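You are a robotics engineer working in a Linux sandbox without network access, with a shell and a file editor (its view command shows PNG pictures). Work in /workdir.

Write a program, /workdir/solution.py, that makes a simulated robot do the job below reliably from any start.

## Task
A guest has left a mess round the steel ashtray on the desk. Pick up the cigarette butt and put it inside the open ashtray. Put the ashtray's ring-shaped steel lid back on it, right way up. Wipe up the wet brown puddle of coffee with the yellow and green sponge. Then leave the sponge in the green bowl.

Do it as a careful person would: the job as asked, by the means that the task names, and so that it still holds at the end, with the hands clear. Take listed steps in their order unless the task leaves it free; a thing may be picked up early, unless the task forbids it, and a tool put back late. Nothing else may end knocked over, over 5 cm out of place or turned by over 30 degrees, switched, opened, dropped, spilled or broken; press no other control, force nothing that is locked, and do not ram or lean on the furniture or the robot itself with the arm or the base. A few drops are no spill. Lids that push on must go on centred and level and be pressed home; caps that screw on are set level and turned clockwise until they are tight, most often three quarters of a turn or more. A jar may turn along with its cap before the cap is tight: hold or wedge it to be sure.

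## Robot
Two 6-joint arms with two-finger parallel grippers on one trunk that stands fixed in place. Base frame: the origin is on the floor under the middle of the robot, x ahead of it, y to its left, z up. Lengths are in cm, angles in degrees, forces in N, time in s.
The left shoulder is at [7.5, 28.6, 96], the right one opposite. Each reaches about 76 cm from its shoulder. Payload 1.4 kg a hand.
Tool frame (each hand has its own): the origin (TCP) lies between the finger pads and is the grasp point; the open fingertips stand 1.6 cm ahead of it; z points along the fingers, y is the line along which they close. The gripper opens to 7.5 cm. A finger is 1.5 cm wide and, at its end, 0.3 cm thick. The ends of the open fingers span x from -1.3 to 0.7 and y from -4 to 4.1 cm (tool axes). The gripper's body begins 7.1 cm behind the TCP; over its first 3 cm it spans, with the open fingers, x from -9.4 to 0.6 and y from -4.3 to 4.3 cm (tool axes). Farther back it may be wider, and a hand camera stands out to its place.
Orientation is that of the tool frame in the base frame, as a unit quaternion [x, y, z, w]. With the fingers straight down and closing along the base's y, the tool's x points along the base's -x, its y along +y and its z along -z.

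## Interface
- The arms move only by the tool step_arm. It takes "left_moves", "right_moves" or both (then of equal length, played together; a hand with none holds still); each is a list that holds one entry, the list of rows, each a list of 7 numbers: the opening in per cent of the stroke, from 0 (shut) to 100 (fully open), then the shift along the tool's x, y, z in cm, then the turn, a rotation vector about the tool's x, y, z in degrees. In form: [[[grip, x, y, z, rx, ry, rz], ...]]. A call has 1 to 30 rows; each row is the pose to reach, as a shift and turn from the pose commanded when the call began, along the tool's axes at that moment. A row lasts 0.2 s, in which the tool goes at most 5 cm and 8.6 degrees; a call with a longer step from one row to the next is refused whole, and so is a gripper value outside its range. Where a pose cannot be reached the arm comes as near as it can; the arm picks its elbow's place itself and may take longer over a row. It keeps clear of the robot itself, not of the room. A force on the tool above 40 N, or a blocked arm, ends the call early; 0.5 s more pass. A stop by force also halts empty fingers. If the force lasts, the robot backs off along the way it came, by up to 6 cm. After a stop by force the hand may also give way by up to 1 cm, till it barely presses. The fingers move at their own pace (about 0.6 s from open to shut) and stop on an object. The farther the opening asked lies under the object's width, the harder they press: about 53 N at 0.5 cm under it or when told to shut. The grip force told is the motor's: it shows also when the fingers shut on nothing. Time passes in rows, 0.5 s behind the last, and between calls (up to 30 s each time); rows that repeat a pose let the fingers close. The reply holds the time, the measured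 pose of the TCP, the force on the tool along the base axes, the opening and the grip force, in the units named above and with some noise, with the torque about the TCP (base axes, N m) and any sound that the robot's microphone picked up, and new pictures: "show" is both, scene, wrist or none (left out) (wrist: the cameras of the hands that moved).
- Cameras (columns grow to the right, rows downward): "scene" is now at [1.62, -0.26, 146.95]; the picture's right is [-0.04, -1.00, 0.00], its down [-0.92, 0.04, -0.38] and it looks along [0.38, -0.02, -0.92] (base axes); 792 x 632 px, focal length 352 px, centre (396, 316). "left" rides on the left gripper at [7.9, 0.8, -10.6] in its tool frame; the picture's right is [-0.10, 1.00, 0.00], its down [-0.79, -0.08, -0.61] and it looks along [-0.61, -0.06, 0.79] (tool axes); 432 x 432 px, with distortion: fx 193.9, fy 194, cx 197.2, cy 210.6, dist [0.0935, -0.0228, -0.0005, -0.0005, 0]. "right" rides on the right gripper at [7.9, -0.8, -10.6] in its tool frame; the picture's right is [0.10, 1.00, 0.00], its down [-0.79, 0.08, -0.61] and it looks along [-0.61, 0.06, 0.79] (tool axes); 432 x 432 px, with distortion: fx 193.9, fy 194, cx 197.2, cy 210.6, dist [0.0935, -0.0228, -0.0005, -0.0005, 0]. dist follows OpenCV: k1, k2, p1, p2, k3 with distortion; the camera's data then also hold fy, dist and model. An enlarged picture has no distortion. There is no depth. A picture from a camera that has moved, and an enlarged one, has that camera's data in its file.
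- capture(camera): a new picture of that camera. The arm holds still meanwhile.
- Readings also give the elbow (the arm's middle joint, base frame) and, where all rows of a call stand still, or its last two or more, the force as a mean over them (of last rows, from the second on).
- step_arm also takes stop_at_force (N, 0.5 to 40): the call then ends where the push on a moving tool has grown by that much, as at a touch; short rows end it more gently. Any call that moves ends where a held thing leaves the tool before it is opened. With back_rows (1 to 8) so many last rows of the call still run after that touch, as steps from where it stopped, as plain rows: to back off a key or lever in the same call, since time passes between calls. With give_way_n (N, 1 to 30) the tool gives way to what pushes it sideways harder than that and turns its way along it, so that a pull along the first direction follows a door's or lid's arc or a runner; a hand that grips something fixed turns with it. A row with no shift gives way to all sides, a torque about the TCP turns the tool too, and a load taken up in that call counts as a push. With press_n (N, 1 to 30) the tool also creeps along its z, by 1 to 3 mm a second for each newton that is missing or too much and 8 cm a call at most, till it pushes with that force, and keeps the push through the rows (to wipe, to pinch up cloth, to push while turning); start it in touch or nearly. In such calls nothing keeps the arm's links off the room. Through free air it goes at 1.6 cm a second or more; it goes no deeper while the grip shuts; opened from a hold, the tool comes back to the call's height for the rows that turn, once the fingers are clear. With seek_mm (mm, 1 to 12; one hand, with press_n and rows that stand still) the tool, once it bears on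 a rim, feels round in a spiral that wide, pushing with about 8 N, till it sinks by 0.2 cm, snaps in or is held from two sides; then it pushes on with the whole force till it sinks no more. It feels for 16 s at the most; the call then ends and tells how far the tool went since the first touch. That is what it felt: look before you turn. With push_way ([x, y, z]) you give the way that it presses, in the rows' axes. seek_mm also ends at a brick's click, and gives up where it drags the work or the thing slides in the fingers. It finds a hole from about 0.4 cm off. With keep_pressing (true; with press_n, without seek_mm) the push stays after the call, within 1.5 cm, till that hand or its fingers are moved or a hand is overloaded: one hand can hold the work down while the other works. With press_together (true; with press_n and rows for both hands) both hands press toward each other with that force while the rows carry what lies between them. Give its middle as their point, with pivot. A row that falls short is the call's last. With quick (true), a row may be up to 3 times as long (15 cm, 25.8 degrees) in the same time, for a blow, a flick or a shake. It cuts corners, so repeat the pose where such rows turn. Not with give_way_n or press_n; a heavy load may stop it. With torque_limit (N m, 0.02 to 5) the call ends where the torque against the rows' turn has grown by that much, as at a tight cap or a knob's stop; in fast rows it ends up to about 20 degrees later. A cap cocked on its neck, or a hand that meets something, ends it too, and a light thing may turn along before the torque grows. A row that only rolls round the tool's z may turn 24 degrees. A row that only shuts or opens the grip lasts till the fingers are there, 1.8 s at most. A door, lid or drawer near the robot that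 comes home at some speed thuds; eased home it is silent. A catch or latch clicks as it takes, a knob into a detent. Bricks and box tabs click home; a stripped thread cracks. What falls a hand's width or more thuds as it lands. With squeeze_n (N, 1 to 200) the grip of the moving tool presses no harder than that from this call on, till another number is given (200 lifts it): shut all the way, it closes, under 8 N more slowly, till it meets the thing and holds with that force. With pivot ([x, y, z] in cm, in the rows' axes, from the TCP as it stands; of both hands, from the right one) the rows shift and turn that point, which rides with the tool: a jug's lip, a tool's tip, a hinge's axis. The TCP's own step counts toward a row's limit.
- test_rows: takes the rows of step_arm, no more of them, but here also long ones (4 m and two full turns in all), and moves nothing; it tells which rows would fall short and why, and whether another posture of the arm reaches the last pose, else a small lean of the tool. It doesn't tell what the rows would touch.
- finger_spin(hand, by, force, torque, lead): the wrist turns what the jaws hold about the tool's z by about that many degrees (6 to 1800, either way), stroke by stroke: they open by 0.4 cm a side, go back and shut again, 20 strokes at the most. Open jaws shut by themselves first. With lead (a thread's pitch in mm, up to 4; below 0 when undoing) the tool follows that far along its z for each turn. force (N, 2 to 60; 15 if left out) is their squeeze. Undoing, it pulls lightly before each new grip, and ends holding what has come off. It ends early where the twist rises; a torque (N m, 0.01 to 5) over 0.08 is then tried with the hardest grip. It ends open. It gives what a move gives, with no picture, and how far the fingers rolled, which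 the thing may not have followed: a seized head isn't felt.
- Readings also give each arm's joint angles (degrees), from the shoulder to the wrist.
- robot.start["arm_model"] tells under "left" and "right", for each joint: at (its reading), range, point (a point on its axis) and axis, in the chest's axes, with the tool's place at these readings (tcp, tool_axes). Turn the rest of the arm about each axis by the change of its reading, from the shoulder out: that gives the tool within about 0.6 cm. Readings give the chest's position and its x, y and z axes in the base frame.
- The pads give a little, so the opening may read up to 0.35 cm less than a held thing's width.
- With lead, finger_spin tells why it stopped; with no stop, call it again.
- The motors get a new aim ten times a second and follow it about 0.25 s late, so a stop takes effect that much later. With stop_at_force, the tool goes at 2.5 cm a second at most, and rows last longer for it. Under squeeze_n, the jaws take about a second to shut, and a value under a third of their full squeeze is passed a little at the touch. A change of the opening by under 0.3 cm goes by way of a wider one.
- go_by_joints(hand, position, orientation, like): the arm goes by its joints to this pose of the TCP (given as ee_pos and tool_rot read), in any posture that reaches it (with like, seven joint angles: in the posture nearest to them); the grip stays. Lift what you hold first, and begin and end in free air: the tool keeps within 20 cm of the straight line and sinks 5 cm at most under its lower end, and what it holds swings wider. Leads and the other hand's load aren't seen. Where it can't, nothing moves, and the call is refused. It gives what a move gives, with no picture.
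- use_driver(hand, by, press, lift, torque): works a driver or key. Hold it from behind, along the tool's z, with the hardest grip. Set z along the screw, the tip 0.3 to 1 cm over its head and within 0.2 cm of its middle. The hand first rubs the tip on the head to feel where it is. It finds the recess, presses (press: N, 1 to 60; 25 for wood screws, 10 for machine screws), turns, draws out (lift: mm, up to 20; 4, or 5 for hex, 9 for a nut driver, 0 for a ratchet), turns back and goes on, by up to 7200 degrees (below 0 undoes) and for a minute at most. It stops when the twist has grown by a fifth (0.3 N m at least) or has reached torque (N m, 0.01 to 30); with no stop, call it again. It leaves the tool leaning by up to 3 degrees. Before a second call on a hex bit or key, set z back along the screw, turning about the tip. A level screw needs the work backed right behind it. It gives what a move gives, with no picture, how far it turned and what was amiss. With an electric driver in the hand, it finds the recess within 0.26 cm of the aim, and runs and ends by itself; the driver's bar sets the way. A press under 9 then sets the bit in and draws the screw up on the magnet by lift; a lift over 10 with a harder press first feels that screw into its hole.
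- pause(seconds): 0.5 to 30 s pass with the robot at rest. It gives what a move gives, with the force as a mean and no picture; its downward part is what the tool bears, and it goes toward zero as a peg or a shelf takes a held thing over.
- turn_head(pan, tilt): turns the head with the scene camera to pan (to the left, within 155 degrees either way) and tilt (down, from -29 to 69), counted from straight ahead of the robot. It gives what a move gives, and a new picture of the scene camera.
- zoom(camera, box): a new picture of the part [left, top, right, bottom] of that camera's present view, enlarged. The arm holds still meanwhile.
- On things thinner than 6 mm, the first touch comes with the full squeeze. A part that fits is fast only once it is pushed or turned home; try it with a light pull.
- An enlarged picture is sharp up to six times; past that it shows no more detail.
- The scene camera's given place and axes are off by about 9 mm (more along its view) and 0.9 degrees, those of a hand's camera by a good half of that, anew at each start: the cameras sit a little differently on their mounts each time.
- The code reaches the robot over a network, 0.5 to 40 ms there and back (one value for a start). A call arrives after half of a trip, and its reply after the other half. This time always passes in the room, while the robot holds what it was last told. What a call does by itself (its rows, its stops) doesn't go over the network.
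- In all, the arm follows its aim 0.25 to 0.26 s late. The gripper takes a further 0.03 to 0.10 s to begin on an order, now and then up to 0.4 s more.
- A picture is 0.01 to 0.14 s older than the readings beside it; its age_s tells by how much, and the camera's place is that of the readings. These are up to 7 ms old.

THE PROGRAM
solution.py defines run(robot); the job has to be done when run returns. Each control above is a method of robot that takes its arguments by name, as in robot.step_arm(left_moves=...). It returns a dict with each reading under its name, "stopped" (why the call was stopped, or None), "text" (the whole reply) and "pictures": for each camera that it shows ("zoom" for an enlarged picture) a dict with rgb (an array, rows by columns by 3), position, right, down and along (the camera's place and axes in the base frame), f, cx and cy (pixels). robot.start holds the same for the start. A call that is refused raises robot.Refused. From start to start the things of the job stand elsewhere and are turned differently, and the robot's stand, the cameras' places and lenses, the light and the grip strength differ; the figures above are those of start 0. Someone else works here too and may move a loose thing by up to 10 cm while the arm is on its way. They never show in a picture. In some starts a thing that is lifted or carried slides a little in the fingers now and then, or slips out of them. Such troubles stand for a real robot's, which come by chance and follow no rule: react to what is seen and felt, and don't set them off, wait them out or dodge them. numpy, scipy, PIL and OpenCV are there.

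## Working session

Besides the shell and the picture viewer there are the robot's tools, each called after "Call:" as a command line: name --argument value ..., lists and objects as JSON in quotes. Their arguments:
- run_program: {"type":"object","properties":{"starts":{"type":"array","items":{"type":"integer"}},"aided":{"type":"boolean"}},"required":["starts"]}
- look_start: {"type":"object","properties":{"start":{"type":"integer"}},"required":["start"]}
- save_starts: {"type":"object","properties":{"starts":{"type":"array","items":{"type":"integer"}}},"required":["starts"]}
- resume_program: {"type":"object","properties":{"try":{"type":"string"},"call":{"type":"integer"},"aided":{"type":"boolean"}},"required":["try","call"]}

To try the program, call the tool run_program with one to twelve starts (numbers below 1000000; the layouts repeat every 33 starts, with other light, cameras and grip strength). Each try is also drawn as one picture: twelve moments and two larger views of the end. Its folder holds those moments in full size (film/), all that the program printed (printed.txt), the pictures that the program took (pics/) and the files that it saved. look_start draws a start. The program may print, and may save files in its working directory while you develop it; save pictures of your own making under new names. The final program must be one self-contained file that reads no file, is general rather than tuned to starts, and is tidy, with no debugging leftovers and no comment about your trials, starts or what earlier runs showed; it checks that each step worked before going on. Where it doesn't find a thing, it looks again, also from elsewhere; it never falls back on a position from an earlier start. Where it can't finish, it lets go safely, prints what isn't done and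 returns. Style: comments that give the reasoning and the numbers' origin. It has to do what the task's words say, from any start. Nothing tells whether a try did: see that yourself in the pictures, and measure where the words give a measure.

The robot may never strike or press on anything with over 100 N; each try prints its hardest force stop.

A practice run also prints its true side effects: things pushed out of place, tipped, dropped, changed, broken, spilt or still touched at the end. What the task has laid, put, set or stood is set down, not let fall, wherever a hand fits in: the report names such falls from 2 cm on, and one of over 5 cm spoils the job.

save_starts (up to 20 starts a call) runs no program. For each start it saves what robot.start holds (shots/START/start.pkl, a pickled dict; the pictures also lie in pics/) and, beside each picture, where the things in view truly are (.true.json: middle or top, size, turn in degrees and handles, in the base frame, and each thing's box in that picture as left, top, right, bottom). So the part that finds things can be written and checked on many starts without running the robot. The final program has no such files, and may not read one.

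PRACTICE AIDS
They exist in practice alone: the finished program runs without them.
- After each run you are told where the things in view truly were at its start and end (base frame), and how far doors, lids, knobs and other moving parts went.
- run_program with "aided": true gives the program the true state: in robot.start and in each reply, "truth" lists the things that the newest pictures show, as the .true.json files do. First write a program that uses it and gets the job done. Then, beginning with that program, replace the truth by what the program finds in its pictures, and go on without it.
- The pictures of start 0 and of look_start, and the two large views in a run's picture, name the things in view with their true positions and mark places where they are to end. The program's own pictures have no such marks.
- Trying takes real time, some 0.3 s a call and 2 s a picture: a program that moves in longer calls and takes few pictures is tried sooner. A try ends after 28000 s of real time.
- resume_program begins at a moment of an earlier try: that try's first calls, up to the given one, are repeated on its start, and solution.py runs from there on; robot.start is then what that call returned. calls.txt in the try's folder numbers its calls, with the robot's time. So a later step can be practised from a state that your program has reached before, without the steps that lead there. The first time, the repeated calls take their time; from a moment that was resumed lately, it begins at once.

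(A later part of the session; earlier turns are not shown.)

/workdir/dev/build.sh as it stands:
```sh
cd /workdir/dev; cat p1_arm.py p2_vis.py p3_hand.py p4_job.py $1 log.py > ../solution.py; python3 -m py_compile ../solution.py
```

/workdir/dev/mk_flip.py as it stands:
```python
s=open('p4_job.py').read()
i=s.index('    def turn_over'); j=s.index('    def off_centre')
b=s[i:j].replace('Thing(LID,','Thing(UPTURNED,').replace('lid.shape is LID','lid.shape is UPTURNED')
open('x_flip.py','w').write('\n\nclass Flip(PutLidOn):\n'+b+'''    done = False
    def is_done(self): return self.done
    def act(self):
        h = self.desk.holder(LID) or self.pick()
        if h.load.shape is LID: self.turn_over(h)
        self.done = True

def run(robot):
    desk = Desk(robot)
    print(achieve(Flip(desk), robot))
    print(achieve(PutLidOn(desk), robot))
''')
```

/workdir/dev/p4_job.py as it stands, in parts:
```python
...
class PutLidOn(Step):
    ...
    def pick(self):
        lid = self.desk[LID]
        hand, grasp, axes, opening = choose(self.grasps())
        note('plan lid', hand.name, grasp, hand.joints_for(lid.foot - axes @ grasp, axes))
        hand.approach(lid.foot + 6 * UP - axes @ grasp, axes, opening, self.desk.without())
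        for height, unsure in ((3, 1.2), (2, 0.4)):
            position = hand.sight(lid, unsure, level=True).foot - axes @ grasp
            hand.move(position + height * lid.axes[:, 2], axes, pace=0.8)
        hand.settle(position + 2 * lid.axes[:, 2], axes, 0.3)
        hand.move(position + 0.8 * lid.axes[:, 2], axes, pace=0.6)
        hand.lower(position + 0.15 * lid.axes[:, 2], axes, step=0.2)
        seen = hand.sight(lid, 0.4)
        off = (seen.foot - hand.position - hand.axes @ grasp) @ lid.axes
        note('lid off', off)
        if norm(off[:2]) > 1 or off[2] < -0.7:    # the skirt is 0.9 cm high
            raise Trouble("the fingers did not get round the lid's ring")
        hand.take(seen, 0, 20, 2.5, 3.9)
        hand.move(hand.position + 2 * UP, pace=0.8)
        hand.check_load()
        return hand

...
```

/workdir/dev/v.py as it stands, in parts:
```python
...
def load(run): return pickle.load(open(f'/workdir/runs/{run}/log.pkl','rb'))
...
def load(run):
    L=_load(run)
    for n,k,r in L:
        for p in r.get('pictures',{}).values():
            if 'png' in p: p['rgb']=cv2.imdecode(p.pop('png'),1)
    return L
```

```bash
cd /workdir/runs; sed -n '/^13 plan/,/^113/p' 023_start70/notes.txt | grep -v 'lower\|butt?\|tip \|bowl head\|sponge head\|side' | cut -c1-150; echo; grep 'lid off\|take\|load\|STOP' 023_start71/notes.txt | cut -c1-60 | paste - - - | head -40
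```

```text
13 plan lid left [ 0.45 -3.5   1.6 ] [-27.11  26.61 141.81 -32.4   -1.5    1.55]
23 mount left [-0.14  0.01  0.73  0.06 -0.02 -0.1 ] [-0.59 -0.22  0.69  0.17  0.27 -0.01 -0.37  0.03]
25   fit 8 lid hand [43.82  6.59 76.91] n [-3.71  3.69] d [ 5.03 -2.31  1.91] s 0.52 true [43.6, 8.1, 75.7] 0
25 sight [43.44  6.96 76.29] shift [ 4.66 -1.94  1.29] sag [ 1.56  5.   -0.  ]
25 TROUBLE a thing seems to have been moved
33   fit 10 lid head [45.25  8.73 74.88] n [-0.07 -0.73] d [ 0.05 -0.07 -0.12] s 0.77 true [43.6, 8.1, 75.7] 0
34   fit 11 ashtray head [61.09  0.22 75.38] n [-0.68 -1.02] d [-0.21  0.17  0.38] s 0.81 true [59.8, -0.3, 76.7] 0
35 cost -0.71
35 plan lid left [ 0.45 -3.5   1.6 ] [-23.78  33.47 127.54 -25.    -0.88   0.91]
37   fit 13 lid hand [43.94  6.46 76.51] n [-3.82  3.31] d [-1.24 -2.23  1.51] s 0.58 true [43.6, 8.1, 75.7] 0
37 sight [43.53  6.81 76.33] shift [-1.65 -1.88  1.33] sag [1.49 4.84 0.  ]
37 TROUBLE a thing seems to have been moved
45   fit 15 lid head [45.32  8.74 74.76] n [-0.3  -0.83] d [ 0.12 -0.06 -0.24] s 0.76 true [43.6, 8.1, 75.7] 0
46   fit 16 ashtray head [61.03  0.21 75.44] n [-0.5  -0.82] d [-0.27  0.16  0.44] s 0.81 true [59.8, -0.3, 76.7] 0
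47 cost -0.71
47 plan lid left [ 0.45 -3.5   1.6 ] [-23.79  33.48 127.53 -25.    -0.88   0.91]
49   fit 18 lid hand [43.95  6.48 76.47] n [-3.46  3.57] d [-1.23 -2.2   1.47] s 0.59 true [43.6, 8.1, 75.7] 0
49 sight [43.57  6.87 76.26] shift [-1.6  -1.82  1.26] sag [1.87 4.62 0.  ]
51   fit 19 lid hand [43.34  6.93 76.5 ] n [-0.09  0.16] d [-0.23  0.06  0.25] s 0.56 true [43.6, 8.1, 75.7] 0
51 sight [43.34  6.94 76.49] shift [-1.84 -1.74  1.49] sag [1.97 4.77 0.  ]
57   fit 20 lid hand [43.29  6.98 76.45] n [-0.59  0.14] d [-0.04  0.04 -0.04] s 0.5 true [43.6, 8.1, 75.7] 0
57 sight [43.29  6.98 76.45] shift [-1.9  -1.7   1.45] sag [1.97 4.77 0.  ]
57 lid off [ 0.12 -0.11 -0.18]
58 take 3.42 [44.02 10.61 78.14] [-0.61  0.11  2.17]
60   fit 21 lid hand [43.31  7.37 78.18] n [-0.42  0.13] d [ 0.1   0.31 -0.01] s 0.54 true [43.3, 8.5, 77.4] 0
60 load [ 0.58 -3.28  1.8 ] [-0.68  0.   -0.73] 3.41
71   fit 28 ashtray head [60.99  0.19 75.49] n [-0.26 -0.32] d [-0.31 -0.21  0.49] s 0.78 true [59.8, -0.3, 76.7] 0
72    puddle? [51.36 11.93 75.  ] 41.51 0.59 0.31
78 mount right [-0.36 -0.13  0.54  0.   -0.01 -0.12] [ 0.27 -0.59  0.03 -0.15 -0.17  0.94 -0.15 -0.21]
81   fit 30 lid hand [45.19  0.14 92.79] n [-1.46 57.27] d [ 0.07 -0.01  0.03] s 0.49 true [46.2, 1.3, 90.8] 90
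81 load [ 0.56 -3.34  1.84] [-0.67  0.   -0.74] 3.39
84   fit 31 lid hand [44.9   2.33 91.96] n [  0.75 -57.22] d [-0.25  0.69  0.6 ] s 0.62 true [46.2, 1.3, 90.8] 90
84 handover [-0.03  1.15 -4.89]
86   fit 32 lid hand [44.8   1.77 92.3 ] n [  1.59 -57.22] d [-0.1  -0.56  0.34] s 0.61 true [46.2, 1.3, 90.8] 90
86 handover [ 0.    0.02 -1.1 ]
88   fit 33 lid hand [44.65  1.66 92.13] n [  1.98 -57.22] d [-0.15 -0.11 -0.17] s 0.65 true [46.2, 1.3, 90.8] 90
88 handover [-0.14 -0.19 -1.97]
90   fit 34 lid hand [44.75  1.69 92.09] n [  1.85 -57.23] d [ 0.1   0.03 -0.04] s 0.64 true [46.2, 1.3, 90.8] 90
90 handover [ 0.03 -0.1  -0.15]
92 take 3.09 [46.38 -0.38 95.09] [-2.28 -1.64  0.59]
93 STOP stopped in row 2 (right hand): the held thing left the tool; the commanded pose is now the 5.79 0.9 [-1.55  0.67  0.44]
93 TROUBLE stopped in row 2 (right hand): the held thing left the tool; the commanded pose is now the measured one
97 TROUBLE the held thing slipped out
108   fit 36 lid head [48.15 -4.27 77.57] n [-2.9  2.8] d [-1.25  0.23  2.57] s 0.65 true [48.4, -5.0, 76.1] 174
109   fit 37 ashtray head [60.67  0.19 75.81] n [ 0.96 -0.41] d [-0.63  0.14  0.81] s 0.8 true [59.8, -0.3, 76.7] 0
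110 cost -1.36
110 plan lid left [ 0.45 -3.5   1.6 ] [-33.88  49.86  92.88  -5.51  -2.02  -0.7 ]
112   fit 39 lid hand [48.21 -6.71 76.77] n [-6.78  1.7 ] d [ 0.38 -0.66  0.32] s 0.73 true [48.4, -5.0, 76.1] 174
112 sight [47.33 -6.49 76.85] shift [-2.4  -2.13  1.85] sag [-0.77 11.22 -0.22]
112 TROUBLE a thing seems to have been moved
120   fit 41 lid head [48.53 -4.29 76.99] n [-3.72  1.22] d [-0.87  0.21  1.99] s 0.66 true [48.4, -5.0, 76.1] 174
121   fit 42 ashtray head [60.64  0.2  75.83] n [ 1.22 -0.38] d [-0.66  0.15  0.83] s 0.81 true [59.8, -0.3, 76.7] 0
122 cost -1.37
122 plan lid left [ 0.45 -3.5   1.6 ] [-33.9   49.86  92.88  -5.51  -2.02  -0.7 ]
124   fit 44 lid hand [48.18 -6.71 76.77] n [-6.57  1.75] d [ 0.37 -0.63  0.32] s 0.73 true [48.4, -5.0, 76.1] 174
124 sight [47.33 -6.48 76.86] shift [-2.38 -2.1   1.86] sag [-0.61 11.08 -0.21]
124 TROUBLE a thing seems to have been moved
132   fit 46 lid head [48.32 -4.27 77.3 ] n [-3.28  1.83] d [-1.08  0.23  2.3 ] s 0.66 true [48.4, -5.0, 76.1] 174
133   fit 47 ashtray head [60.71  0.2  75.75] n [ 1.02 -0.43] d [-0.59  0.15  0.75] s 0.81 true [59.8, -0.3, 76.7] 0
134 cost -1.37
134 plan lid left [ 0.45 -3.5   1.6 ] [-33.89  49.84  92.91  -5.53  -2.02  -0.7 ]
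136   fit 49 lid hand [48.22 -6.68 76.79] n [-6.76  1.64] d [ 0.41 -0.62  0.34] s 0.73 true [48.4, -5.0, 76.1] 174
136 sight [47.34 -6.47 76.87] shift [-2.37 -2.11  1.87] sag [-0.82 11.17 -0.22]
136 TROUBLE a thing seems to have been moved
144   fit 51 lid head [48.22 -4.27 77.46] n [-3.08  2.07] d [-1.18  0.23  2.46] s 0.66 true [48.4, -5.0, 76.1] 174
145   fit 52 ashtray head [60.66  0.2  75.82] n [ 1.08 -0.41] d [-0.64  0.15  0.82] s 0.81 true [59.8, -0.3, 76.7] 0
146 cost -1.37
146 plan lid left [ 0.45 -3.5   1.6 ] [-33.89  49.86  92.88  -5.51  -2.02  -0.7 ]
148   fit 54 lid hand [48.2  -6.67 76.77] n [-6.49  1.7 ] d [ 0.38 -0.6   0.32] s 0.73 true [48.4, -5.0, 76.1] 174
148 sight [47.36 -6.45 76.83] shift [-2.36 -2.08  1.83] sag [-0.61 10.98 -0.21]
148 TROUBLE a thing seems to have been moved
156   fit 56 lid head [48.11 -4.26 77.62] n [-2.75  2.53] d [-1.29  0.24  2.62] s 0.66 true [48.4, -5.0, 76.1] 174
157   fit 57 ashtray head [60.65  0.19 75.84] n [ 1.05 -0.24] d [-0.65  0.14  0.84] s 0.81 true [59.8, -0.3, 76.7] 0
158 cost -1.37
158 plan lid left [ 0.45 -3.5   1.6 ] [-33.88  49.84  92.91  -5.53  -2.02  -0.7 ]
160   fit 59 lid hand [48.18 -6.67 76.78] n [-6.56  1.71] d [ 0.35 -0.62  0.33] s 0.77 true [48.4, -5.0, 76.1] 174
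160 sight [47.32 -6.45 76.86] shift [-2.4  -2.1   1.86] sag [-0.64 11.04 -0.22]
160 TROUBLE a thing seems to have been moved
168   fit 61 lid head [48.35 -4.28 77.28] n [-3.41  1.64] d [-1.05  0.22  2.28] s 0.65 true [48.4, -5.0, 76.1] 174
169   fit 62 ashtray head [60.66  0.2  75.82] n [ 1.1  -0.43] d [-0.64  0.15  0.82] s 0.8 true [59.8, -0.3, 76.7] 0
170 cost -1.36
170 plan lid left [ 0.45 -3.5   1.6 ] [-33.9   49.87  92.85  -5.5   -2.02  -0.7 ]
172   fit 64 lid hand [48.17 -6.68 76.78] n [-6.63  1.58] d [ 0.35 -0.61  0.33] s 0.73 true [48.4, -5.0, 76.1] 174
172 sight [47.32 -6.48 76.87] shift [-2.41 -2.1   1.87] sag [-0.78 11.02 -0.22]
172 TROUBLE a thing seems to have been moved
180   fit 66 lid head [48.59 -4.31 76.91] n [-3.87  1.03] d [-0.81  0.19  1.91] s 0.66 true [48.4, -5.0, 76.1] 174
181   fit 67 ashtray head [60.64  0.21 75.82] n [ 1.22 -0.66] d [-0.66  0.16  0.82] s 0.81 true [59.8, -0.3, 76.7] 0
182 cost -1.37
182 plan lid left [ 0.45 -3.5   1.6 ] [-33.92  49.87  92.84  -5.49  -2.02  -0.7 ]
184   fit 69 lid hand [48.18 -6.68 76.8 ] n [-6.63  1.52] d [ 0.37 -0.59  0.35] s 0.75 true [48.4, -5.0, 76.1] 174
184 sight [47.31 -6.48 76.91] shift [-2.4  -2.09  1.91] sag [-0.83 10.99 -0.22]
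184 TROUBLE a thing seems to have been moved
192   fit 71 lid head [48.3  -4.28 77.36] n [-3.22  1.66] d [-1.1   0.22  2.36] s 0.66 true [48.4, -5.0, 76.1] 174
193   fit 72 ashtray head [60.68  0.2  75.78] n [ 1.19 -0.44] d [-0.62  0.15  0.78] s 0.81 true [59.8, -0.3, 76.7] 0
194 cost -1.37
194 plan lid left [ 0.45 -3.5   1.6 ] [-33.89  49.88  92.84  -5.49  -2.02  -0.7 ]
196   fit 74 lid hand [48.22 -6.7  76.75] n [-6.77  1.73] d [ 0.39 -0.62  0.3 ] s 0.74 true [48.4, -5.0, 76.1] 174
196 sight [47.34 -6.48 76.82] shift [-2.38 -2.1   1.82] sag [-0.75 11.22 -0.22]
196 TROUBLE a thing seems to have been moved
204   fit 76 lid head [48.37 -4.28 77.23] n [-3.36  1.87] d [-1.03  0.22  2.23] s 0.66 true [48.4, -5.0, 76.1] 174
205   fit 77 ashtray head [60.66  0.19 75.83] n [ 0.95 -0.23] d [-0.64  0.14  0.83] s 0.81 true [59.8, -0.3, 76.7] 0
206 cost -1.37
206 plan lid left [ 0.45 -3.5   1.6 ] [-33.89  49.84  92.9   -5.53  -2.02  -0.7 ]
208   fit 79 lid hand [48.21 -6.72 76.77] n [-6.66  1.74] d [ 0.39 -0.66  0.32] s 0.71 true [48.4, -5.0, 76.1] 174
208 sight [47.34 -6.49 76.84] shift [-2.38 -2.13  1.84] sag [-0.67 11.15 -0.22]
208 TROUBLE a thing seems to have been moved
216   fit 81 lid head [48.22 -4.28 77.45] n [-3.01  2.41] d [-1.18  0.22  2.45] s 0.66 true [48.4, -5.0, 76.1] 174
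217   fit 82 ashtray head [60.64  0.19 75.83] n [ 1.17 -0.28] d [-0.66  0.14  0.83] s 0.81 true [59.8, -0.3, 76.7] 0
218 cost -1.37
218 plan lid left [ 0.45 -3.5   1.6 ] [-33.89  49.85  92.89  -5.52  -2.02  -0.7 ]
220   fit 84 lid hand [48.2  -6.7  76.73] n [-6.68  1.6 ] d [ 0.38 -0.63  0.28] s 0.7 true [48.4, -5.0, 76.1] 174
220 sight [47.34 -6.49 76.79] shift [-2.38 -2.13  1.79] sag [-0.81 11.07 -0.22]
220 TROUBLE a thing seems to have been moved
228   fit 86 lid head [48.32 -4.27 77.31] n [-3.3   1.98] d [-1.08  0.23  2.31] s 0.66 true [48.4, -5.0, 76.1] 174
229   fit 87 ashtray head [60.67  0.19 75.8 ] n [ 1.14 -0.31] d [-0.63  0.14  0.8 ] s 0.81 true [59.8, -0.3, 76.7] 0
230 cost -1.37
230 plan lid left [ 0.45 -3.5   1.6 ] [-33.88  49.85  92.9   -5.52  -2.02  -0.7 ]
232   fit 89 lid hand [48.22 -6.68 76.78] n [-6.68  1.71] d [ 0.4  -0.62  0.34] s 0.73 true [48.4, -5.0, 76.1] 174
232 sight [47.34 -6.46 76.85] shift [-2.38 -2.1   1.85] sag [-0.71 11.14 -0.22]
232 TROUBLE a thing seems to have been moved
240   fit 91 lid head [48.44 -4.29 77.13] n [-3.55  1.56] d [-0.96  0.21  2.13] s 0.65 true [48.4, -5.0, 76.1] 174
241   fit 92 ashtray head [60.67  0.2  75.8 ] n [ 1.08 -0.49] d [-0.63  0.15  0.8 ] s 0.8 true [59.8, -0.3, 76.7] 0
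242 PRINT False
242 lid on?
242 cost -1.37
242 plan lid left [ 0.45 -3.5   1.6 ] [-33.9   49.86  92.87  -5.51  -2.02  -0.7 ]
244   fit 94 lid hand [48.21 -6.73 76.75] n [-6.67  1.68] d [ 0.39 -0.65  0.3 ] s 0.73 true [48.4, -5.0, 76.1] 174
244 sight [47.34 -6.51 76.82] shift [-2.37 -2.13  1.82] sag [-0.74 11.11 -0.22]
244 TROUBLE a thing seems to have been moved
252   fit 96 lid head [48.4  -4.29 77.18] n [-3.43  1.45] d [-1.    0.21  2.18] s 0.66 true [48.4, -5.0, 76.1] 174
253   fit 97 ashtray head [60.65  0.2  75.81] n [ 1.24 -0.46] d [-0.65  0.15  0.81] s 0.81 true [59.8, -0.3, 76.7] 0
254 lid on?
254 cost -1.37
254 plan lid left [ 0.45 -3.5   1.6 ] [-33.91  49.87  92.86  -5.5   -2.02  -0.7 ]
256   fit 99 lid hand [48.19 -6.69 76.78] n [-6.7   1.45] d [ 0.38 -0.6   0.33] s 0.75 true [48.4, -5.0, 76.1] 174
256 sight [47.32 -6.5  76.86] shift [-2.39 -2.11  1.86] sag [-0.94 11.   -0.23]
256 TROUBLE a thing seems to have been moved
264   fit 101 lid head [48.36 -4.28 77.24] n [-3.43  1.76] d [-1.04  0.22  2.24] s 0.65 true [48.4, -5.0, 76.1] 174
265   fit 102 ashtray head [60.65  0.2  75.82] n [ 1.06 -0.4 ] d [-0.65  0.15  0.82] s 0.81 true [59.8, -0.3, 76.7] 0
266 lid on?
266 cost -1.37
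266 plan lid left [ 0.45 -3.5   1.6 ] [-33.9   49.85  92.89  -5.52  -2.02  -0.7 ]
268   fit 104 lid hand [48.21 -6.64 76.8 ] n [-6.46  1.39] d [ 0.39 -0.57  0.35] s 0.74 true [48.4, -5.0, 76.1] 174
268 sight [47.37 -6.46 76.88] shift [-2.35 -2.09  1.88] sag [-0.84 10.77 -0.22]
268 TROUBLE a thing seems to have been moved
276   fit 106 lid head [48.21 -4.28 77.47] n [-3.11  2.59] d [-1.19  0.22  2.47] s 0.66 true [48.4, -5.0, 76.1] 174
277   fit 107 ashtray head [60.63  0.19 75.85] n [ 1.22 -0.3 ] d [-0.67  0.14  0.85] s 0.81 true [59.8, -0.3, 76.7] 0
278 lid on?
278 cost -1.37
278 plan lid left [ 0.45 -3.5   1.6 ] [-33.89  49.84  92.9   -5.53  -2.02  -0.7 ]
280   fit 109 lid hand [48.22 -6.7  76.78] n [-6.72  1.52] d [ 0.4  -0.64  0.33] s 0.77 true [48.4, -5.0, 76.1] 174
280 sight [47.33 -6.5  76.86] shift [-2.38 -2.14  1.86] sag [-0.88 11.06 -0.23]
280 TROUBLE a thing seems to have been moved
288   fit 111 lid head [48.26 -4.27 77.4 ] n [-3.1   1.44] d [-1.14  0.23  2.4 ] s 0.66 true [48.4, -5.0, 76.1] 174
289   fit 112 ashtray head [60.68  0.19 75.79] n [ 1.05 -0.35] d [-0.62  0.14  0.79] s 0.8 true [59.8, -0.3, 76.7] 0
290 lid on?
290 cost -1.37
290 plan lid left [ 0.45 -3.5   1.6 ] [-33.89  49.86  92.86  -5.5   -2.02  -0.7 ]
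292   fit 114 lid hand [48.18 -6.69 76.78] n [-6.62  1.69] d [ 0.35 -0.62  0.33] s 0.74 true [48.4, -5.0, 76.1] 174
292 sight [47.3  -6.47 76.85] shift [-2.42 -2.1   1.85] sag [-0.69 11.08 -0.22]
292 TROUBLE a thing seems to have been moved
300   fit 116 lid head [48.53 -4.31 76.99] n [-3.71  1.56] d [-0.87  0.19  1.99] s 0.65 true [48.4, -5.0, 76.1] 174
301   fit 117 ashtray head [60.67  0.2  75.82] n [ 0.92 -0.42] d [-0.63  0.15  0.82] s 0.8 true [59.8, -0.3, 76.7] 0
302 lid on?
302 cost -1.37
302 plan lid left [ 0.45 -3.5   1.6 ] [-33.91  49.87  92.86  -5.5   -2.02  -0.7 ]
304   fit 119 lid hand [48.21 -6.7  76.75] n [-6.72  1.78] d [ 0.4  -0.61  0.3 ] s 0.74 true [48.4, -5.0, 76.1] 174
304 sight [47.33 -6.46 76.82] shift [-2.38 -2.08  1.82] sag [-0.67 11.22 -0.22]
304 TROUBLE a thing seems to have been moved
312   fit 121 lid head [48.12 -4.27 77.6 ] n [-2.88  2.34] d [-1.28  0.23  2.6 ] s 0.66 true [48.4, -5.0, 76.1] 174
313   fit 122 ashtray head [60.67  0.2  75.79] n [ 1.16 -0.38] d [-0.63  0.15  0.79] s 0.8 true [59.8, -0.3, 76.7] 0
314 lid on?
314 cost -1.37
314 plan lid left [ 0.45 -3.5   1.6 ] [-33.89  49.86  92.88  -5.51  -2.02  -0.7 ]
316   fit 124 lid hand [48.2  -6.68 76.81] n [-6.44  1.62] d [ 0.38 -0.62  0.36] s 0.73 true [48.4, -5.0, 76.1] 174
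316 sight [47.35 -6.47 76.9 ] shift [-2.38 -2.1   1.9 ] sag [-0.64 10.89 -0.21]
316 TROUBLE a thing seems to have been moved
324   fit 126 lid head [48.33 -4.28 77.3 ] n [-3.26  1.6 ] d [-1.07  0.22  2.3 ] s 0.66 true [48.4, -5.0, 76.1] 174
325   fit 127 ashtray head [60.7   0.2  75.77] n [ 1.04 -0.42] d [-0.6   0.15  0.77] s 0.81 true [59.8, -0.3, 76.7] 0
326 lid on?
326 cost -1.37
326 plan lid left [ 0.45 -3.5   1.6 ] [-33.9   49.87  92.86  -5.5   -2.02  -0.7 ]
328   fit 129 lid hand [48.18 -6.71 76.76] n [-6.59  1.85] d [ 0.36 -0.64  0.31] s 0.71 true [48.4, -5.0, 76.1] 174
328 sight [47.32 -6.47 76.81] shift [-2.4  -2.1   1.81] sag [-0.54 11.16 -0.21]
328 TROUBLE a thing seems to have been moved
336   fit 131 lid head [48.61 -4.31 76.86] n [-3.92  1.28] d [-0.79  0.19  1.86] s 0.66 true [48.4, -5.0, 76.1] 174
337   fit 132 ashtray head [60.68  0.19 75.8 ] n [ 1.06 -0.36] d [-0.62  0.14  0.8 ] s 0.81 true [59.8, -0.3, 76.7] 0
338 lid on?
338 cost -1.37
338 plan lid left [ 0.45 -3.5   1.6 ] [-33.92  49.87  92.86  -5.5   -2.02  -0.7 ]
340   fit 134 lid hand [48.19 -6.7  76.79] n [-6.78  1.61] d [ 0.39 -0.61  0.34] s 0.75 true [48.4, -5.0, 76.1] 174
340 sight [47.3  -6.49 76.89] shift [-2.41 -2.1   1.89] sag [-0.85 11.16 -0.23]
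340 TROUBLE a thing seems to have been moved
348   fit 136 lid head [48.27 -4.26 77.39] n [-3.16  1.46] d [-1.13  0.24  2.39] s 0.65 true [48.4, -5.0, 76.1] 174
349   fit 137 ashtray head [60.69  0.19 75.77] n [ 1.07 -0.38] d [-0.61  0.14  0.77] s 0.81 true [59.8, -0.3, 76.7] 0
350 lid on?
350 cost -1.37
350 plan lid left [ 0.45 -3.5   1.6 ] [-33.89  49.86  92.87  -5.51  -2.02  -0.7 ]
352   fit 139 lid hand [48.19 -6.68 76.76] n [-6.56  1.39] d [ 0.37 -0.61  0.31] s 0.76 true [48.4, -5.0, 76.1] 174
352 sight [47.33 -6.5  76.85] shift [-2.39 -2.13  1.85] sag [-0.9  10.85 -0.22]
352 TROUBLE a thing seems to have been moved
360   fit 141 lid head [48.3  -4.28 77.35] n [-3.29  2.06] d [-1.1   0.22  2.35] s 0.66 true [48.4, -5.0, 76.1] 174
361   fit 142 ashtray head [60.66  0.2  75.83] n [ 0.99 -0.51] d [-0.64  0.15  0.83] s 0.8 true [59.8, -0.3, 76.7] 0
362 lid on?
362 cost -1.36
362 plan lid left [ 0.45 -3.5   1.6 ] [-33.89  49.86  92.88  -5.51  -2.02  -0.7 ]
364   fit 144 lid hand [48.21 -6.67 76.76] n [-6.63  1.6 ] d [ 0.38 -0.6   0.31] s 0.73 true [48.4, -5.0, 76.1] 174
364 sight [47.33 -6.46 76.84] shift [-2.4  -2.09  1.84] sag [-0.78 11.03 -0.22]
364 TROUBLE a thing seems to have been moved
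372   fit 146 lid head [48.21 -4.26 77.47] n [-3.07  1.68] d [-1.19  0.24  2.47] s 0.66 true [48.4, -5.0, 76.1] 174
373   fit 147 ashtray head [60.69  0.19 75.76] n [ 1.09 -0.41] d [-0.61  0.14  0.76] s 0.8 true [59.8, -0.3, 76.7] 0
374 lid on?
374 cost -1.37
374 plan lid left [ 0.45 -3.5   1.6 ] [-33.89  49.86  92.88  -5.51  -2.02  -0.7 ]
376   fit 149 lid hand [48.22 -6.69 76.75] n [-6.71  1.61] d [ 0.4  -0.62  0.3 ] s 0.74 true [48.4, -5.0, 76.1] 174
376 sight [47.35 -6.48 76.83] shift [-2.37 -2.11  1.83] sag [-0.8  11.11 -0.22]
376 TROUBLE a thing seems to have been moved
384   fit 151 lid head [48.61 -4.31 76.87] n [-4.05  0.89] d [-0.79  0.19  1.87] s 0.66 true [48.4, -5.0, 76.1] 174
385   fit 152 ashtray head [60.69  0.2  75.77] n [ 1.13 -0.47] d [-0.61  0.15  0.77] s 0.81 true [59.8, -0.3, 76.7] 0
386 lid on?
386 cost -1.37
386 plan lid left [ 0.45 -3.5   1.6 ] [-33.92  49.87  92.84  -5.49  -2.02  -0.7 ]
388   fit 154 lid hand [48.19 -6.73 76.76] n [-6.73  1.74] d [ 0.38 -0.63  0.31] s 0.77 true [48.4, -5.0, 76.1] 174
388 sight [47.3  -6.5  76.84] shift [-2.41 -2.1   1.84] sag [-0.71 11.2  -0.22]
388 TROUBLE a thing seems to have been moved
396   fit 156 lid head [48.45 -4.28 77.12] n [-3.64  1.57] d [-0.95  0.22  2.12] s 0.66 true [48.4, -5.0, 76.1] 174
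397   fit 157 ashtray head [60.7   0.2  75.75] n [ 1.08 -0.51] d [-0.6   0.15  0.75] s 0.81 true [59.8, -0.3, 76.7] 0
398 lid on?
398 cost -1.37
398 plan lid left [ 0.45 -3.5   1.6 ] [-33.9   49.85  92.89  -5.52  -2.02  -0.7 ]
400   fit 159 lid hand [48.21 -6.7  76.77] n [-6.7   1.82] d [ 0.4  -0.63  0.32] s 0.75 true [48.4, -5.0, 76.1] 174
400 sight [47.33 -6.46 76.83] shift [-2.39 -2.09  1.83] sag [-0.63 11.22 -0.22]
400 TROUBLE a thing seems to have been moved
408   fit 161 lid head [48.17 -4.26 77.53] n [-2.91  1.99] d [-1.23  0.24  2.53] s 0.66 true [48.4, -5.0, 76.1] 174
409   fit 162 ashtray head [60.71  0.19 75.75] n [ 1.05 -0.22] d [-0.59  0.14  0.75] s 0.81 true [59.8, -0.3, 76.7] 0
410 lid on?
410 cost -1.37
410 plan lid left [ 0.45 -3.5   1.6 ] [-33.89  49.85  92.88  -5.51  -2.02  -0.7 ]
412   fit 164 lid hand [48.19 -6.69 76.78] n [-6.51  1.68] d [ 0.37 -0.63  0.33] s 0.7 true [48.4, -5.0, 76.1] 174
412 sight [47.35 -6.47 76.85] shift [-2.38 -2.11  1.85] sag [-0.63 10.99 -0.21]
412 TROUBLE a thing seems to have been moved
420   fit 166 lid head [48.32 -4.28 77.31] n [-3.29  1.97] d [-1.08  0.22  2.31] s 0.66 true [48.4, -5.0, 76.1] 174
421   fit 167 ashtray head [60.7   0.2  75.75] n [ 1.13 -0.43] d [-0.6   0.15  0.75] s 0.81 true [59.8, -0.3, 76.7] 0
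422 lid on?
422 PRINT False
422 cpu 127.87

30 lid off [ 0.12  0.13 -0.13]	31 take 3.34 [43.27 -7.23 76.17] [-1.61 -0.6   4.07]	33 load [0.35 3.33 1.76] [-0.54 -0.   -0.84] 3.34
49 load [0.19 3.41 1.64] [-0.51 -0.1  -0.86] 3.23	60 take 3.12 [47.38 -0.49 95.49] [ 0.95  0.35 -0.41]	64 STOP stopped in row 16 (left hand): the held thing left t
92 lid off [-0.04  0.03 -0.11]	93 take 3.17 [53.81  0.56 76.25] [-2.72 -1.79  1.88]	95 load [0.28 3.38 1.85] [-0.58  0.   -0.82] 3.17
97 STOP stopped in row 6 (right hand): the held thing left t	123 lid off [-0.12 -0.29 -0.21]	124 take 3.1 [45.31 -3.23 76.38] [0.58 1.51 3.89]
125 STOP stopped in row 6 (right hand): the held thing left 	154 lid off [-0.02 -0.06 -0.16]	155 take 3.13 [45.53 -2.67 76.41] [1.24 1.3  1.76]
156 STOP stopped in row 6 (right hand): the held thing left 	181 lid off [-0.04 -0.05 -0.22]	182 take 3.19 [45.13 -2.07 76.52] [-1.24 -0.5   3.38]
183 STOP stopped in row 6 (right hand): the held thing left 	212 lid off [-0.18  0.   -0.2 ]	213 take 3.14 [45.71 -1.34 76.55] [-0.98 -0.88  3.42]
214 STOP stopped in row 6 (right hand): the held thing left 	241 lid off [ 0.04  0.03 -0.17]	242 take 3.08 [45.17  3.37 76.31] [-0.35 -0.43  2.36]
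244 load [ 0.25 -3.45  2.02] [-0.56 -0.01 -0.83] 3.05	246 STOP stopped in row 22 (right hand): the held thing left	273 lid off [ 0.34 -0.05 -0.11]
274 take 3.19 [ 48.42 -32.76  76.09] [-1.02 -0.03  1.9 ]	276 load [0.25 3.41 1.89] [-0.57  0.   -0.82] 3.19	278 STOP stopped in row 10 (right hand): the held thing left
304 lid off [ 0.17 -0.31 -0.16]	305 take 3.22 [ 47.51 -39.47  76.12] [-0.7  -0.04  2.44]	307 load [0.32 3.42 1.85] [-0.57  0.   -0.82] 3.22
323 load [0.39 3.63 2.31] [-0.68  0.2  -0.7 ] 3.03	336 take 3.43 [46.28  0.98 95.73] [ 1.61 -0.26 -0.59]	340 STOP stopped in row 15 (left hand): the held thing left 
```

```bash
cd /workdir/runs; python3 - <<'EOF'
import glob,re
for f in sorted(glob.glob('0[12]*/notes.txt')):
    cur=None; seq=[]
    for l in open(f):
        if ' plan ' in l: cur=l.split()[2]
        if ' take ' in l: seq.append(' '+cur[0])
        if 'TROUBLE' in l and ('left the tool' in l or 'slipped' in l or 'shifted' in l): seq.append('!')
    if '!' in seq: print(f[:-10],''.join(seq))
print(len(glob.glob('0[12]*/notes.txt')))
EOF
grep -h 'fit.*lid h.*true' 023_start71/notes.txt | sed 's/.*true//' | uniq | tr '\n' ';'
```

```text
011_start0  b l! l s
011_start3  b l! l s
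014_start11  b l! l! l! l! l! s
 [41.3, -4.0, 75.7] 0; [41.4, -4.1, 77.3] 0; [44.2, -1.0, 93.6] 92; [44.2, -1.0, 93.6] 93; [44.2, -0.9, 93.6] 93; [51.9, 3.7, 75.7] 180; [52.1, 3.9, 77.0] 179; [46.7, 0.1, 75.7] 180; [47.1, 0.6, 75.7] 180; [47.3, 0.9, 75.7] 180; [47.7, 1.4, 75.7] 180; [48.2, 2.0, 75.7] 180; [48.0, 2.1, 77.1] 179; [49.0, -29.5, 75.7] 180; [48.7, -29.5, 77.4] 179; [48.4, -36.5, 75.7] 180; [48.3, -36.4, 77.5] 179; [49.0, -18.2, 80.2] 170; [49.0, -18.1, 80.2] 170; [43.5, 0.0, 93.6] 98; [43.5, 0.0, 93.6] 99; [43.5, 0.1, 93.6] 99; [43.6, 0.1, 93.7] 98; [59.1, 10.1, 75.7] 0;Traceback (most recent call last):
  File "<stdin>", line 6, in <module>
TypeError: 'NoneType' object is not subscriptable
```

```bash
cd /workdir/runs; cat > ../dev/slips.py <<'EOF'
import glob,re,sys
fs=sorted(glob.glob('/workdir/runs/%s*/notes.txt'%sys.argv[1]))
for f in fs:
    cur='?'; seq=[]
    for l in open(f):
        if ' plan ' in l: cur=l.split()[2]
        if ' take ' in l: seq.append(' '+cur[0])
        if 'TROUBLE' in l and ('left the tool' in l or 'slipped' in l or 'shifted' in l): seq.append('!')
    if '!' in seq: print(f[14:-10],''.join(seq))
print(len(fs))
EOF
python3 ../dev/slips.py '0[12]'
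```

```text
011_start0  b l! l s
011_start3  b l! l s
014_start11  b l! l! l! l! l! s
015_start11  ? ?! ? ? ? ? ?! ? ?!
015_start3  ? ? ? ? ? ? ? ? ? ?! ?
016_start11  l! l! l! l
021_start50  b l! l l l l l l l l s
023_start66  l! l l! l l l l l
023_start67  l l l l l!
023_start69  l l l! l! l! l l l
023_start70  l l!!
023_start71  l l! l! l! l! l! l! l! l! l l!
63
```

```bash
cd /workdir/dev; cat x_grip.py | head -40; grep -h 'take\|STOP\|PRINT' ../runs/015_start11/notes.txt | cut -c1-120 | head -30; python3 - <<'EOF'
import pickle
for r in ('011_start0','014_start11','016_start11','018_start11'):
    L=pickle.load(open('/workdir/runs/%s/log.pkl'%r,'rb'))
    print(r,[k['squeeze_n'] for n,k,_ in L if 'squeeze_n' in k])
L=pickle.load(open('/workdir/runs/023_start71/log.pkl','rb'))
for i in (31,32,60,63,64,124,125): print(i,L[i][2]['t'],[(L[i][2].get(h+'_width'),L[i][2].get(h+'_finger_force')) for h in ('left','right')])
EOF
```

```text
def run(robot):
    desk = Desk(robot)
    step = PutLidOn(desk)
    desk.survey(step.needs)
    for squeeze, deep in [(28,0),(10,0),(50,0),(10,1),(28,1),(50,1)]*2:
        try:
            lid = desk[LID]
            hand, grasp, axes, opening = choose(step.grasps())
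            hand.approach(lid.foot + 5 * UP - axes @ grasp, axes, opening, desk.without())
            for height, unsure in ((3, 1.2), (2, 0.4)):
                position = hand.sight(lid, unsure, level=True).foot - axes @ grasp
                hand.move(position + height * UP, axes, pace=0.8)
            hand.move(position + 0.8 * UP, axes, pace=0.6)
            hand.lower(position + (-0.6 if deep else 0.3) * UP, axes, step=0.2)
            seen = hand.sight(lid, 0.4)
            off = seen.foot - hand.position - hand.axes @ grasp
            hand.take(seen, 0, squeeze, 2.5, 3.9)
            home = hand.position; res = []
            try:
                for d in ([0,0,1.6],[-3,-5,1.8],[0,0,1.8],[-3,-5,1.8],[0,0,1.8]):
                    hand.move(home + d, axes, pace=0.8 if not res else 2)
                    hand.check_load()
                    res.append('%.2f/%.2f/%.2f' % (hand.load.foot[2], hand.load.axes[1,2], hand.width))
                hand.move(home + 0.1 * UP, axes, pace=0.5)
            finally:
                note('RESULT', squeeze, deep, off[2], *res)
            hand.release()
            hand.move(hand.position + 4 * UP, axes, pace=1)
        except Trouble as t:
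            note('TROUBLE', t)
            hand.recover(); desk.fresh = False; desk.survey(step.needs)
31 take 3.21 [42.37  8.87 76.96] [0.64 0.84 2.35]
55 take 3.34 [42.77  8.82 76.9 ] [-2.14 -1.72  1.72]
62 STOP stopped in row 6 (right hand): the held thing left the tool; the commanded pose is now the 2.71 0.0 [ 5.9   7.15
84 take 3.24 [40.87  3.06 76.79] [-1.84 -2.18  2.15]
112 take 3.39 [41.99  2.92 76.7 ] [-2.8  -1.9   3.95]
141 take 3.35 [42.87  2.83 76.74] [-1.02 -0.54  3.68]
171 take 3.24 [43.94  2.81 76.73] [-4.05 -3.02  4.02]
197 take 3.31 [45.17  2.65 76.74] [-1.16 -0.44  1.42]
200 STOP stopped in row 6 (right hand): the held thing left the tool; the commanded pose is now the 0.0 13.1 [ 4.1   3.7
222 take 3.36 [43.04 -1.95 76.71] [-1.14 -0.75  1.4 ]
267 take 3.55 [52.17  1.35 77.08] [-2.76  1.5   3.14]
276 STOP stopped in row 5 (left hand): the held thing left the tool; the commanded pose is now the  2.41 0.1 [-3.6  3.5 
278 STOP stopped in row 4 (left hand): the held thing left the tool; the commanded pose is now the  1.01 0.1 [-4.8  4.  
011_start0 [14, 28, 28, 20]
014_start11 [14, 28, 28, 28, 28, 28, 20]
016_start11 [50, 50, 50, 50]
018_start11 [14, 50, 50, 50, 50, 20]
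31 37.8 [(7.49, 0.0), (3.34, 16.4)]
32 39.6 [(7.49, 0.0), (3.34, 16.2)]
60 84.2 [(3.12, 16.7), (3.23, 16.9)]
63 94.4 [(3.09, 16.5), (5.83, 0.1)]
64 98.0 [(1.32, 0.1), (5.83, 0.0)]
124 179.8 [(5.27, 0.1), (3.1, 16.3)]
125 181.6 [(5.27, 0.1), (1.88, 0.1)]
```

```bash
cd /workdir/dev; sed -i 's/, 0, 20, 2.5, 3.9)/, 0, 50, 2.5, 3.9)/' p4_job.py; python3 mk_flip.py; sh build.sh x_flip.py
```

```text
(no output)
```

Call:
run_program --starts '[66,69,71]' --aided true

```text
start 66: the program ran to its end; ended at 549 s after 364 calls; force stops 0; side effects: sponge was laid on the spill, not wiped over it; picture: runs/024_start66/film.png
truly, at the start (base frame, cm): cigarette butt middle [47.0, -25.9, 75.4], turned 108.0 degrees; corner ashtray middle [53.6, -15.8, 76.7], turned 149.0 degrees; corner ashtray lid middle [37.9, -5.3, 75.7], turned 171.0 degrees; sponge middle [37.5, 20.9, 76.6]; slop bowl middle [53.7, 19.2, 78.5], turned 179.0 degrees; yellow flask middle [3.7, -55.7, 82.8], turned -180.0 degrees; middle desk drawer middle [48.0, 3.5, 63.8], slid to 0.0 (shut 0.0, open 29.0); right desk drawer middle [48.4, -36.2, 64.1], slid to 0.0 (shut 0.0, open 29.0)
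truly, at the end (base frame, cm): cigarette butt middle [47.0, -25.9, 75.4], turned 108.0 degrees; corner ashtray middle [53.6, -15.8, 76.7], turned 149.0 degrees; corner ashtray lid middle [53.6, -15.6, 78.3], turned 147.0 degrees; sponge middle [37.5, 20.9, 76.6]; slop bowl middle [53.7, 19.2, 78.5], turned 179.0 degrees; yellow flask middle [3.7, -55.7, 82.8], turned -180.0 degrees; right desk drawer middle [48.4, -36.2, 64.1], slid to 0.0 (shut 0.0, open 29.0); talc bottle middle [-2.4, -65.9, 78.3], turned -130.0 degrees
truly, parts that move: middle desk drawer slides from 0 (shut) to 290 (open) mm: 0 at the start, 0 to 0 on the way, 0 at the end; right desk drawer slides from 0 (shut) to 290 (open) mm: 0 at the start, 0 to 0 on the way, 0 at the end; socket switch turns from -7 (shut) to 7 (open) degrees: -7 at the start, -7 to -7 on the way, -7 at the end; left desk drawer slides from 0 (shut) to 290 (open) mm: 0 at the start, 0 to 0 on the way, 0 at the end; kettle switch turns from 0 (shut) to 14 (open) degrees: 0 at the start, 0 to 0 on the way, 0 at the end
True
True

start 69: the program ran to its end; ended at 878 s after 611 calls; force stops 0; side effects: sponge was laid on the spill, not wiped over it; picture: runs/024_start69/film.png
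truly, at the start (base frame, cm): cigarette butt middle [49.0, -21.8, 75.4], turned -25.0 degrees; corner ashtray middle [66.5, -21.1, 76.7], turned 169.0 degrees; corner ashtray lid middle [41.5, -13.0, 75.7], turned -178.0 degrees; sponge middle [39.2, 14.7, 76.6]; slop bowl middle [51.6, 14.2, 78.5], turned -90.0 degrees; middle desk drawer middle [53.0, -11.5, 63.8], slid to 0.0 (shut 0.0, open 29.0)
truly, at the end (base frame, cm): cigarette butt middle [49.0, -21.8, 75.4], turned -25.0 degrees; corner ashtray middle [66.5, -21.1, 76.7], turned 169.0 degrees; corner ashtray lid middle [66.4, -21.0, 78.3], turned 104.0 degrees; sponge middle [35.3, 18.4, 76.6]; slop bowl middle [52.6, 15.2, 78.5], turned -91.0 degrees; yellow flask middle [8.7, -70.7, 82.8], turned 180.0 degrees
truly, parts that move: middle desk drawer slides from 0 (shut) to 290 (open) mm: 0 at the start, 0 to 0 on the way, 0 at the end; right desk drawer slides from 0 (shut) to 290 (open) mm: 0 at the start, 0 to 0 on the way, 0 at the end; left desk drawer slides from 0 (shut) to 290 (open) mm: 0 at the start, 0 to 0 on the way, 0 at the end; kettle switch turns from 0 (shut) to 14 (open) degrees: 0 at the start, 0 to 0 on the way, 0 at the end
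True
True

start 71: the program ran to its end; ended at 310 s after 198 calls; force stops 0; side effects: sponge was laid on the spill, not wiped over it; picture: runs/024_start71/film.png
truly, at the start (base frame, cm): cigarette butt middle [49.9, -18.5, 75.4], turned 62.0 degrees; corner ashtray middle [59.8, -12.3, 76.7], turned -96.0 degrees; corner ashtray lid middle [41.3, -4.0, 75.7], turned -169.0 degrees; sponge middle [40.2, 24.0, 76.6]; slop bowl middle [69.8, 13.4, 78.5], turned 156.0 degrees; flask cap middle [8.7, -60.7, 92.6], turned 180.0 degrees; yellow flask middle [8.7, -60.7, 82.8], turned 180.0 degrees; lid middle [2.6, -70.9, 84.0], turned -130.0 degrees; crumpled tissue middle [6.4, -68.4, 73.9], its own corners [[4.7, -64.6, 76.3], [8.9, -64.4, 73.8], [9.9, -70.7, 75.7], [6.1, -71.8, 77.2]], 55% lying open; talc bottle middle [2.6, -70.9, 78.3], turned -130.0 degrees; black case lid middle [1.2, -75.9, 80.8], turned to -0.0 degrees (shut 0.0, open 120.0)
truly, at the end (base frame, cm): cigarette butt middle [49.9, -18.5, 75.4], turned 62.0 degrees; corner ashtray middle [59.7, -12.4, 76.7], turned -96.0 degrees; corner ashtray lid middle [59.9, -12.3, 78.3], turned 170.0 degrees; sponge middle [40.2, 24.0, 76.6]; slop bowl middle [69.8, 13.4, 78.5], turned 156.0 degrees; yellow flask middle [8.7, -60.7, 82.8], turned 180.0 degrees
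truly, parts that move: black case lid turns from 0 (shut) to 120 (open) degrees: -0 at the start, -0 to -0 on the way, -0 at the end; right desk drawer slides from 0 (shut) to 290 (open) mm: 0 at the start, 0 to 0 on the way, 0 at the end; middle desk drawer slides from 0 (shut) to 290 (open) mm: 0 at the start, 0 to 0 on the way, 0 at the end; socket switch turns from -7 (shut) to 7 (open) degrees: -7 at the start, -7 to -7 on the way, -7 at the end; left desk drawer slides from 0 (shut) to 290 (open) mm: 0 at the start, 0 to 0 on the way, 0 at the end; kettle switch turns from 0 (shut) to 14 (open) degrees: 0 at the start, 0 to 0 on the way, 0 at the end
True
True
```

```bash
cd /workdir/dev; python3 slips.py 024; for s in 66 69 71; do echo == $s; grep 'TROUBLE\|take\|load\|PRINT' ../runs/024_start$s/notes.txt | cut -c1-58 | paste - - | head -24; done
```

```text
024_start66  l l! l l l l l
024_start69  l l! l! l! l! l! l! l! l! l! l! l l l l! l! l
3
== 66
31 take 3.29 [39.89 -7.68 77.01] [-0.58 -0.59  4.27]	33 load [-0.03  3.32  1.73] [-0.35 -0.04 -0.93] 3.29
50 load [-0.02  3.33  1.69] [-0.35 -0.05 -0.94] 3.28	62 take 3.05 [47.34  0.68 95.03] [-2.32  1.63  0.1 ]
66 TROUBLE the held thing slipped out	90 TROUBLE the fingers did not get round the lid's ring
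115 take 3.1 [47.84 44.15 76.35] [-0.12 -0.13  2.94]	117 load [ 0.91 -3.15  0.87] [-0.77 -0.01 -0.64] 3.1
127 load [ 0.51 -2.96  1.74] [-0.8  -0.06 -0.6 ] 3.09	133 TROUBLE the other hand does not see the lid's top
151 load [-0.24 -4.36  3.59] [-0.8  -0.07 -0.6 ] 3.08	157 TROUBLE the other hand does not see the lid's top
174 load [-0.09 -5.23  4.11] [-0.83 -0.05 -0.55] 3.09	180 TROUBLE the other hand does not see the lid's top
216 take 3.14 [44.7  -9.91 76.99] [-1.35 -0.76  2.53]	218 load [0.04 3.34 1.83] [-0.32 -0.01 -0.95] 3.14
251 PRINT True	263 take 3.16 [ 43.18 -22.96  76.94] [ 0.32 -0.08  2.31]
265 load [0.1  3.34 1.83] [-0.35 -0.   -0.94] 3.16	280 load [0.11 3.32 1.83] [-0.35  0.   -0.94] 3.16
291 take 3.27 [47.44  0.87 95.09] [-2.81  0.84  0.45]	297 load [0.27 3.3  1.96] [-0.43 -0.   -0.9 ] 3.26
338 take 3.32 [44.72 -6.46 77.06] [-2.95 -1.84  3.85]	340 load [0.05 3.33 1.85] [-0.35 -0.01 -0.94] 3.27
343 load [0.01 3.32 1.87] [-0.35 -0.02 -0.94] 3.27	350 load [0.03 3.32 1.86] [-0.35 -0.02 -0.94] 3.27
364 PRINT True	
== 69
29 take 3.37 [ 42.09 -15.32  78.3 ] [-0.42 -0.15  4.38]	31 load [0.46 3.33 1.81] [-0.61 -0.01 -0.79] 3.37
47 load [0.39 3.38 1.81] [-0.58 -0.01 -0.81] 3.37	58 take 3.15 [49.29  0.59 93.24] [0.22 0.28 2.15]
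64 load [0.57 3.36 2.37] [-0.42  0.11 -0.9 ] 3.04	92 TROUBLE stopped in row 3 (left hand): the held thing le
122 take 3.14 [47.3   3.66 78.55] [-1.71 -1.14  4.12]	123 TROUBLE stopped in row 6 (right hand): the held thing 
151 take 3.13 [47.23  4.53 78.72] [-1.39 -1.34  3.92]	152 TROUBLE stopped in row 6 (right hand): the held thing 
178 take 3.11 [47.19  5.26 78.66] [-1.54 -1.18  4.69]	179 TROUBLE stopped in row 6 (right hand): the held thing 
208 take 3.09 [46.53  5.9  78.63] [-1.82 -1.79  3.41]	209 TROUBLE stopped in row 6 (right hand): the held thing 
237 take 3.11 [46.29  6.76 78.59] [-1.08 -0.89  3.75]	238 TROUBLE stopped in row 6 (right hand): the held thing 
266 take 3.11 [45.64  7.46 78.75] [-0.33 -0.39  3.04]	267 TROUBLE stopped in row 6 (right hand): the held thing 
297 take 3.1 [45.53  8.2  78.72] [-3.42 -3.32  4.07]	298 TROUBLE stopped in row 6 (right hand): the held thing 
327 take 3.12 [45.18  8.78 78.73] [-1.45 -1.38  4.15]	328 TROUBLE stopped in row 6 (right hand): the held thing 
356 take 3.11 [44.64  9.98 78.69] [0.26 0.21 3.08]	357 TROUBLE stopped in row 6 (right hand): the held thing 
386 take 3.1 [44.36 10.68 78.81] [-1.22 -1.48  3.69]	388 load [0.47 3.4  1.84] [-0.6   0.02 -0.8 ] 3.1
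416 PRINT True	427 take 3.13 [44.2  -1.04 78.53] [-2.24 -1.43  2.8 ]
429 load [0.45 3.45 1.85] [-0.62  0.01 -0.78] 3.13	444 load [0.52 3.43 2.03] [-0.62  0.04 -0.79] 3.11
455 take 3.26 [49.26  0.72 92.83] [-1.41  0.77  1.2 ]	461 load [0.31 3.29 1.85] [-0.49 -0.   -0.87] 3.26
500 take 3.33 [45.76  1.28 78.26] [-0.08  0.3   2.47]	502 load [0.46 3.35 1.69] [-0.57 -0.01 -0.82] 3.33
503 TROUBLE stopped in row 6 (right hand): the held thing 	531 take 3.35 [51.75  2.08 78.28] [-3.98 -2.27  3.44]
533 load [0.37 3.38 1.69] [-0.56 -0.03 -0.83] 3.35	535 TROUBLE stopped in row 15 (right hand): the held thing
563 take 3.23 [58.13 -9.9  78.32] [-2.64 -1.19  1.94]	565 load [0.48 3.32 1.7 ] [-0.57 -0.01 -0.82] 3.23
568 load [0.47 3.3  1.69] [-0.57 -0.01 -0.82] 3.23	575 load [0.48 3.3  1.69] [-0.57 -0.02 -0.82] 3.22
611 PRINT True	
== 71
30 take 3.29 [43.25 -7.26 76.2 ] [-0.14 -0.01  3.07]	32 load [0.29 3.34 1.82] [-0.53 -0.01 -0.85] 3.29
48 load [0.36 3.34 2.27] [-0.47  0.02 -0.88] 3.22	59 take 3.01 [47.52  0.22 95.4 ] [-0.7   1.33  0.88]
65 load [0.56 3.39 2.11] [-0.45  0.04 -0.89] 3.03	91 PRINT True
102 take 3.11 [43.69 -7.62 76.15] [-0.19 -0.11  2.49]	104 load [0.31 3.58 2.06] [-0.58 -0.01 -0.82] 3.11
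119 load [0.34 3.47 1.95] [-0.56  0.02 -0.83] 3.09	130 take 3.35 [47.1  -0.27 95.26] [0.13 0.27 0.22]
136 load [0.27 3.33 1.94] [-0.43 -0.01 -0.9 ] 3.29	172 take 3.28 [43.62 -7.44 76.16] [ 0.12 -0.21  2.09]
174 load [0.29 3.33 1.91] [-0.57 -0.02 -0.82] 3.28	177 load [0.3  3.36 1.89] [-0.57 -0.01 -0.82] 3.28
184 load [0.34 3.37 1.84] [-0.57 -0.02 -0.82] 3.28	198 PRINT True
```

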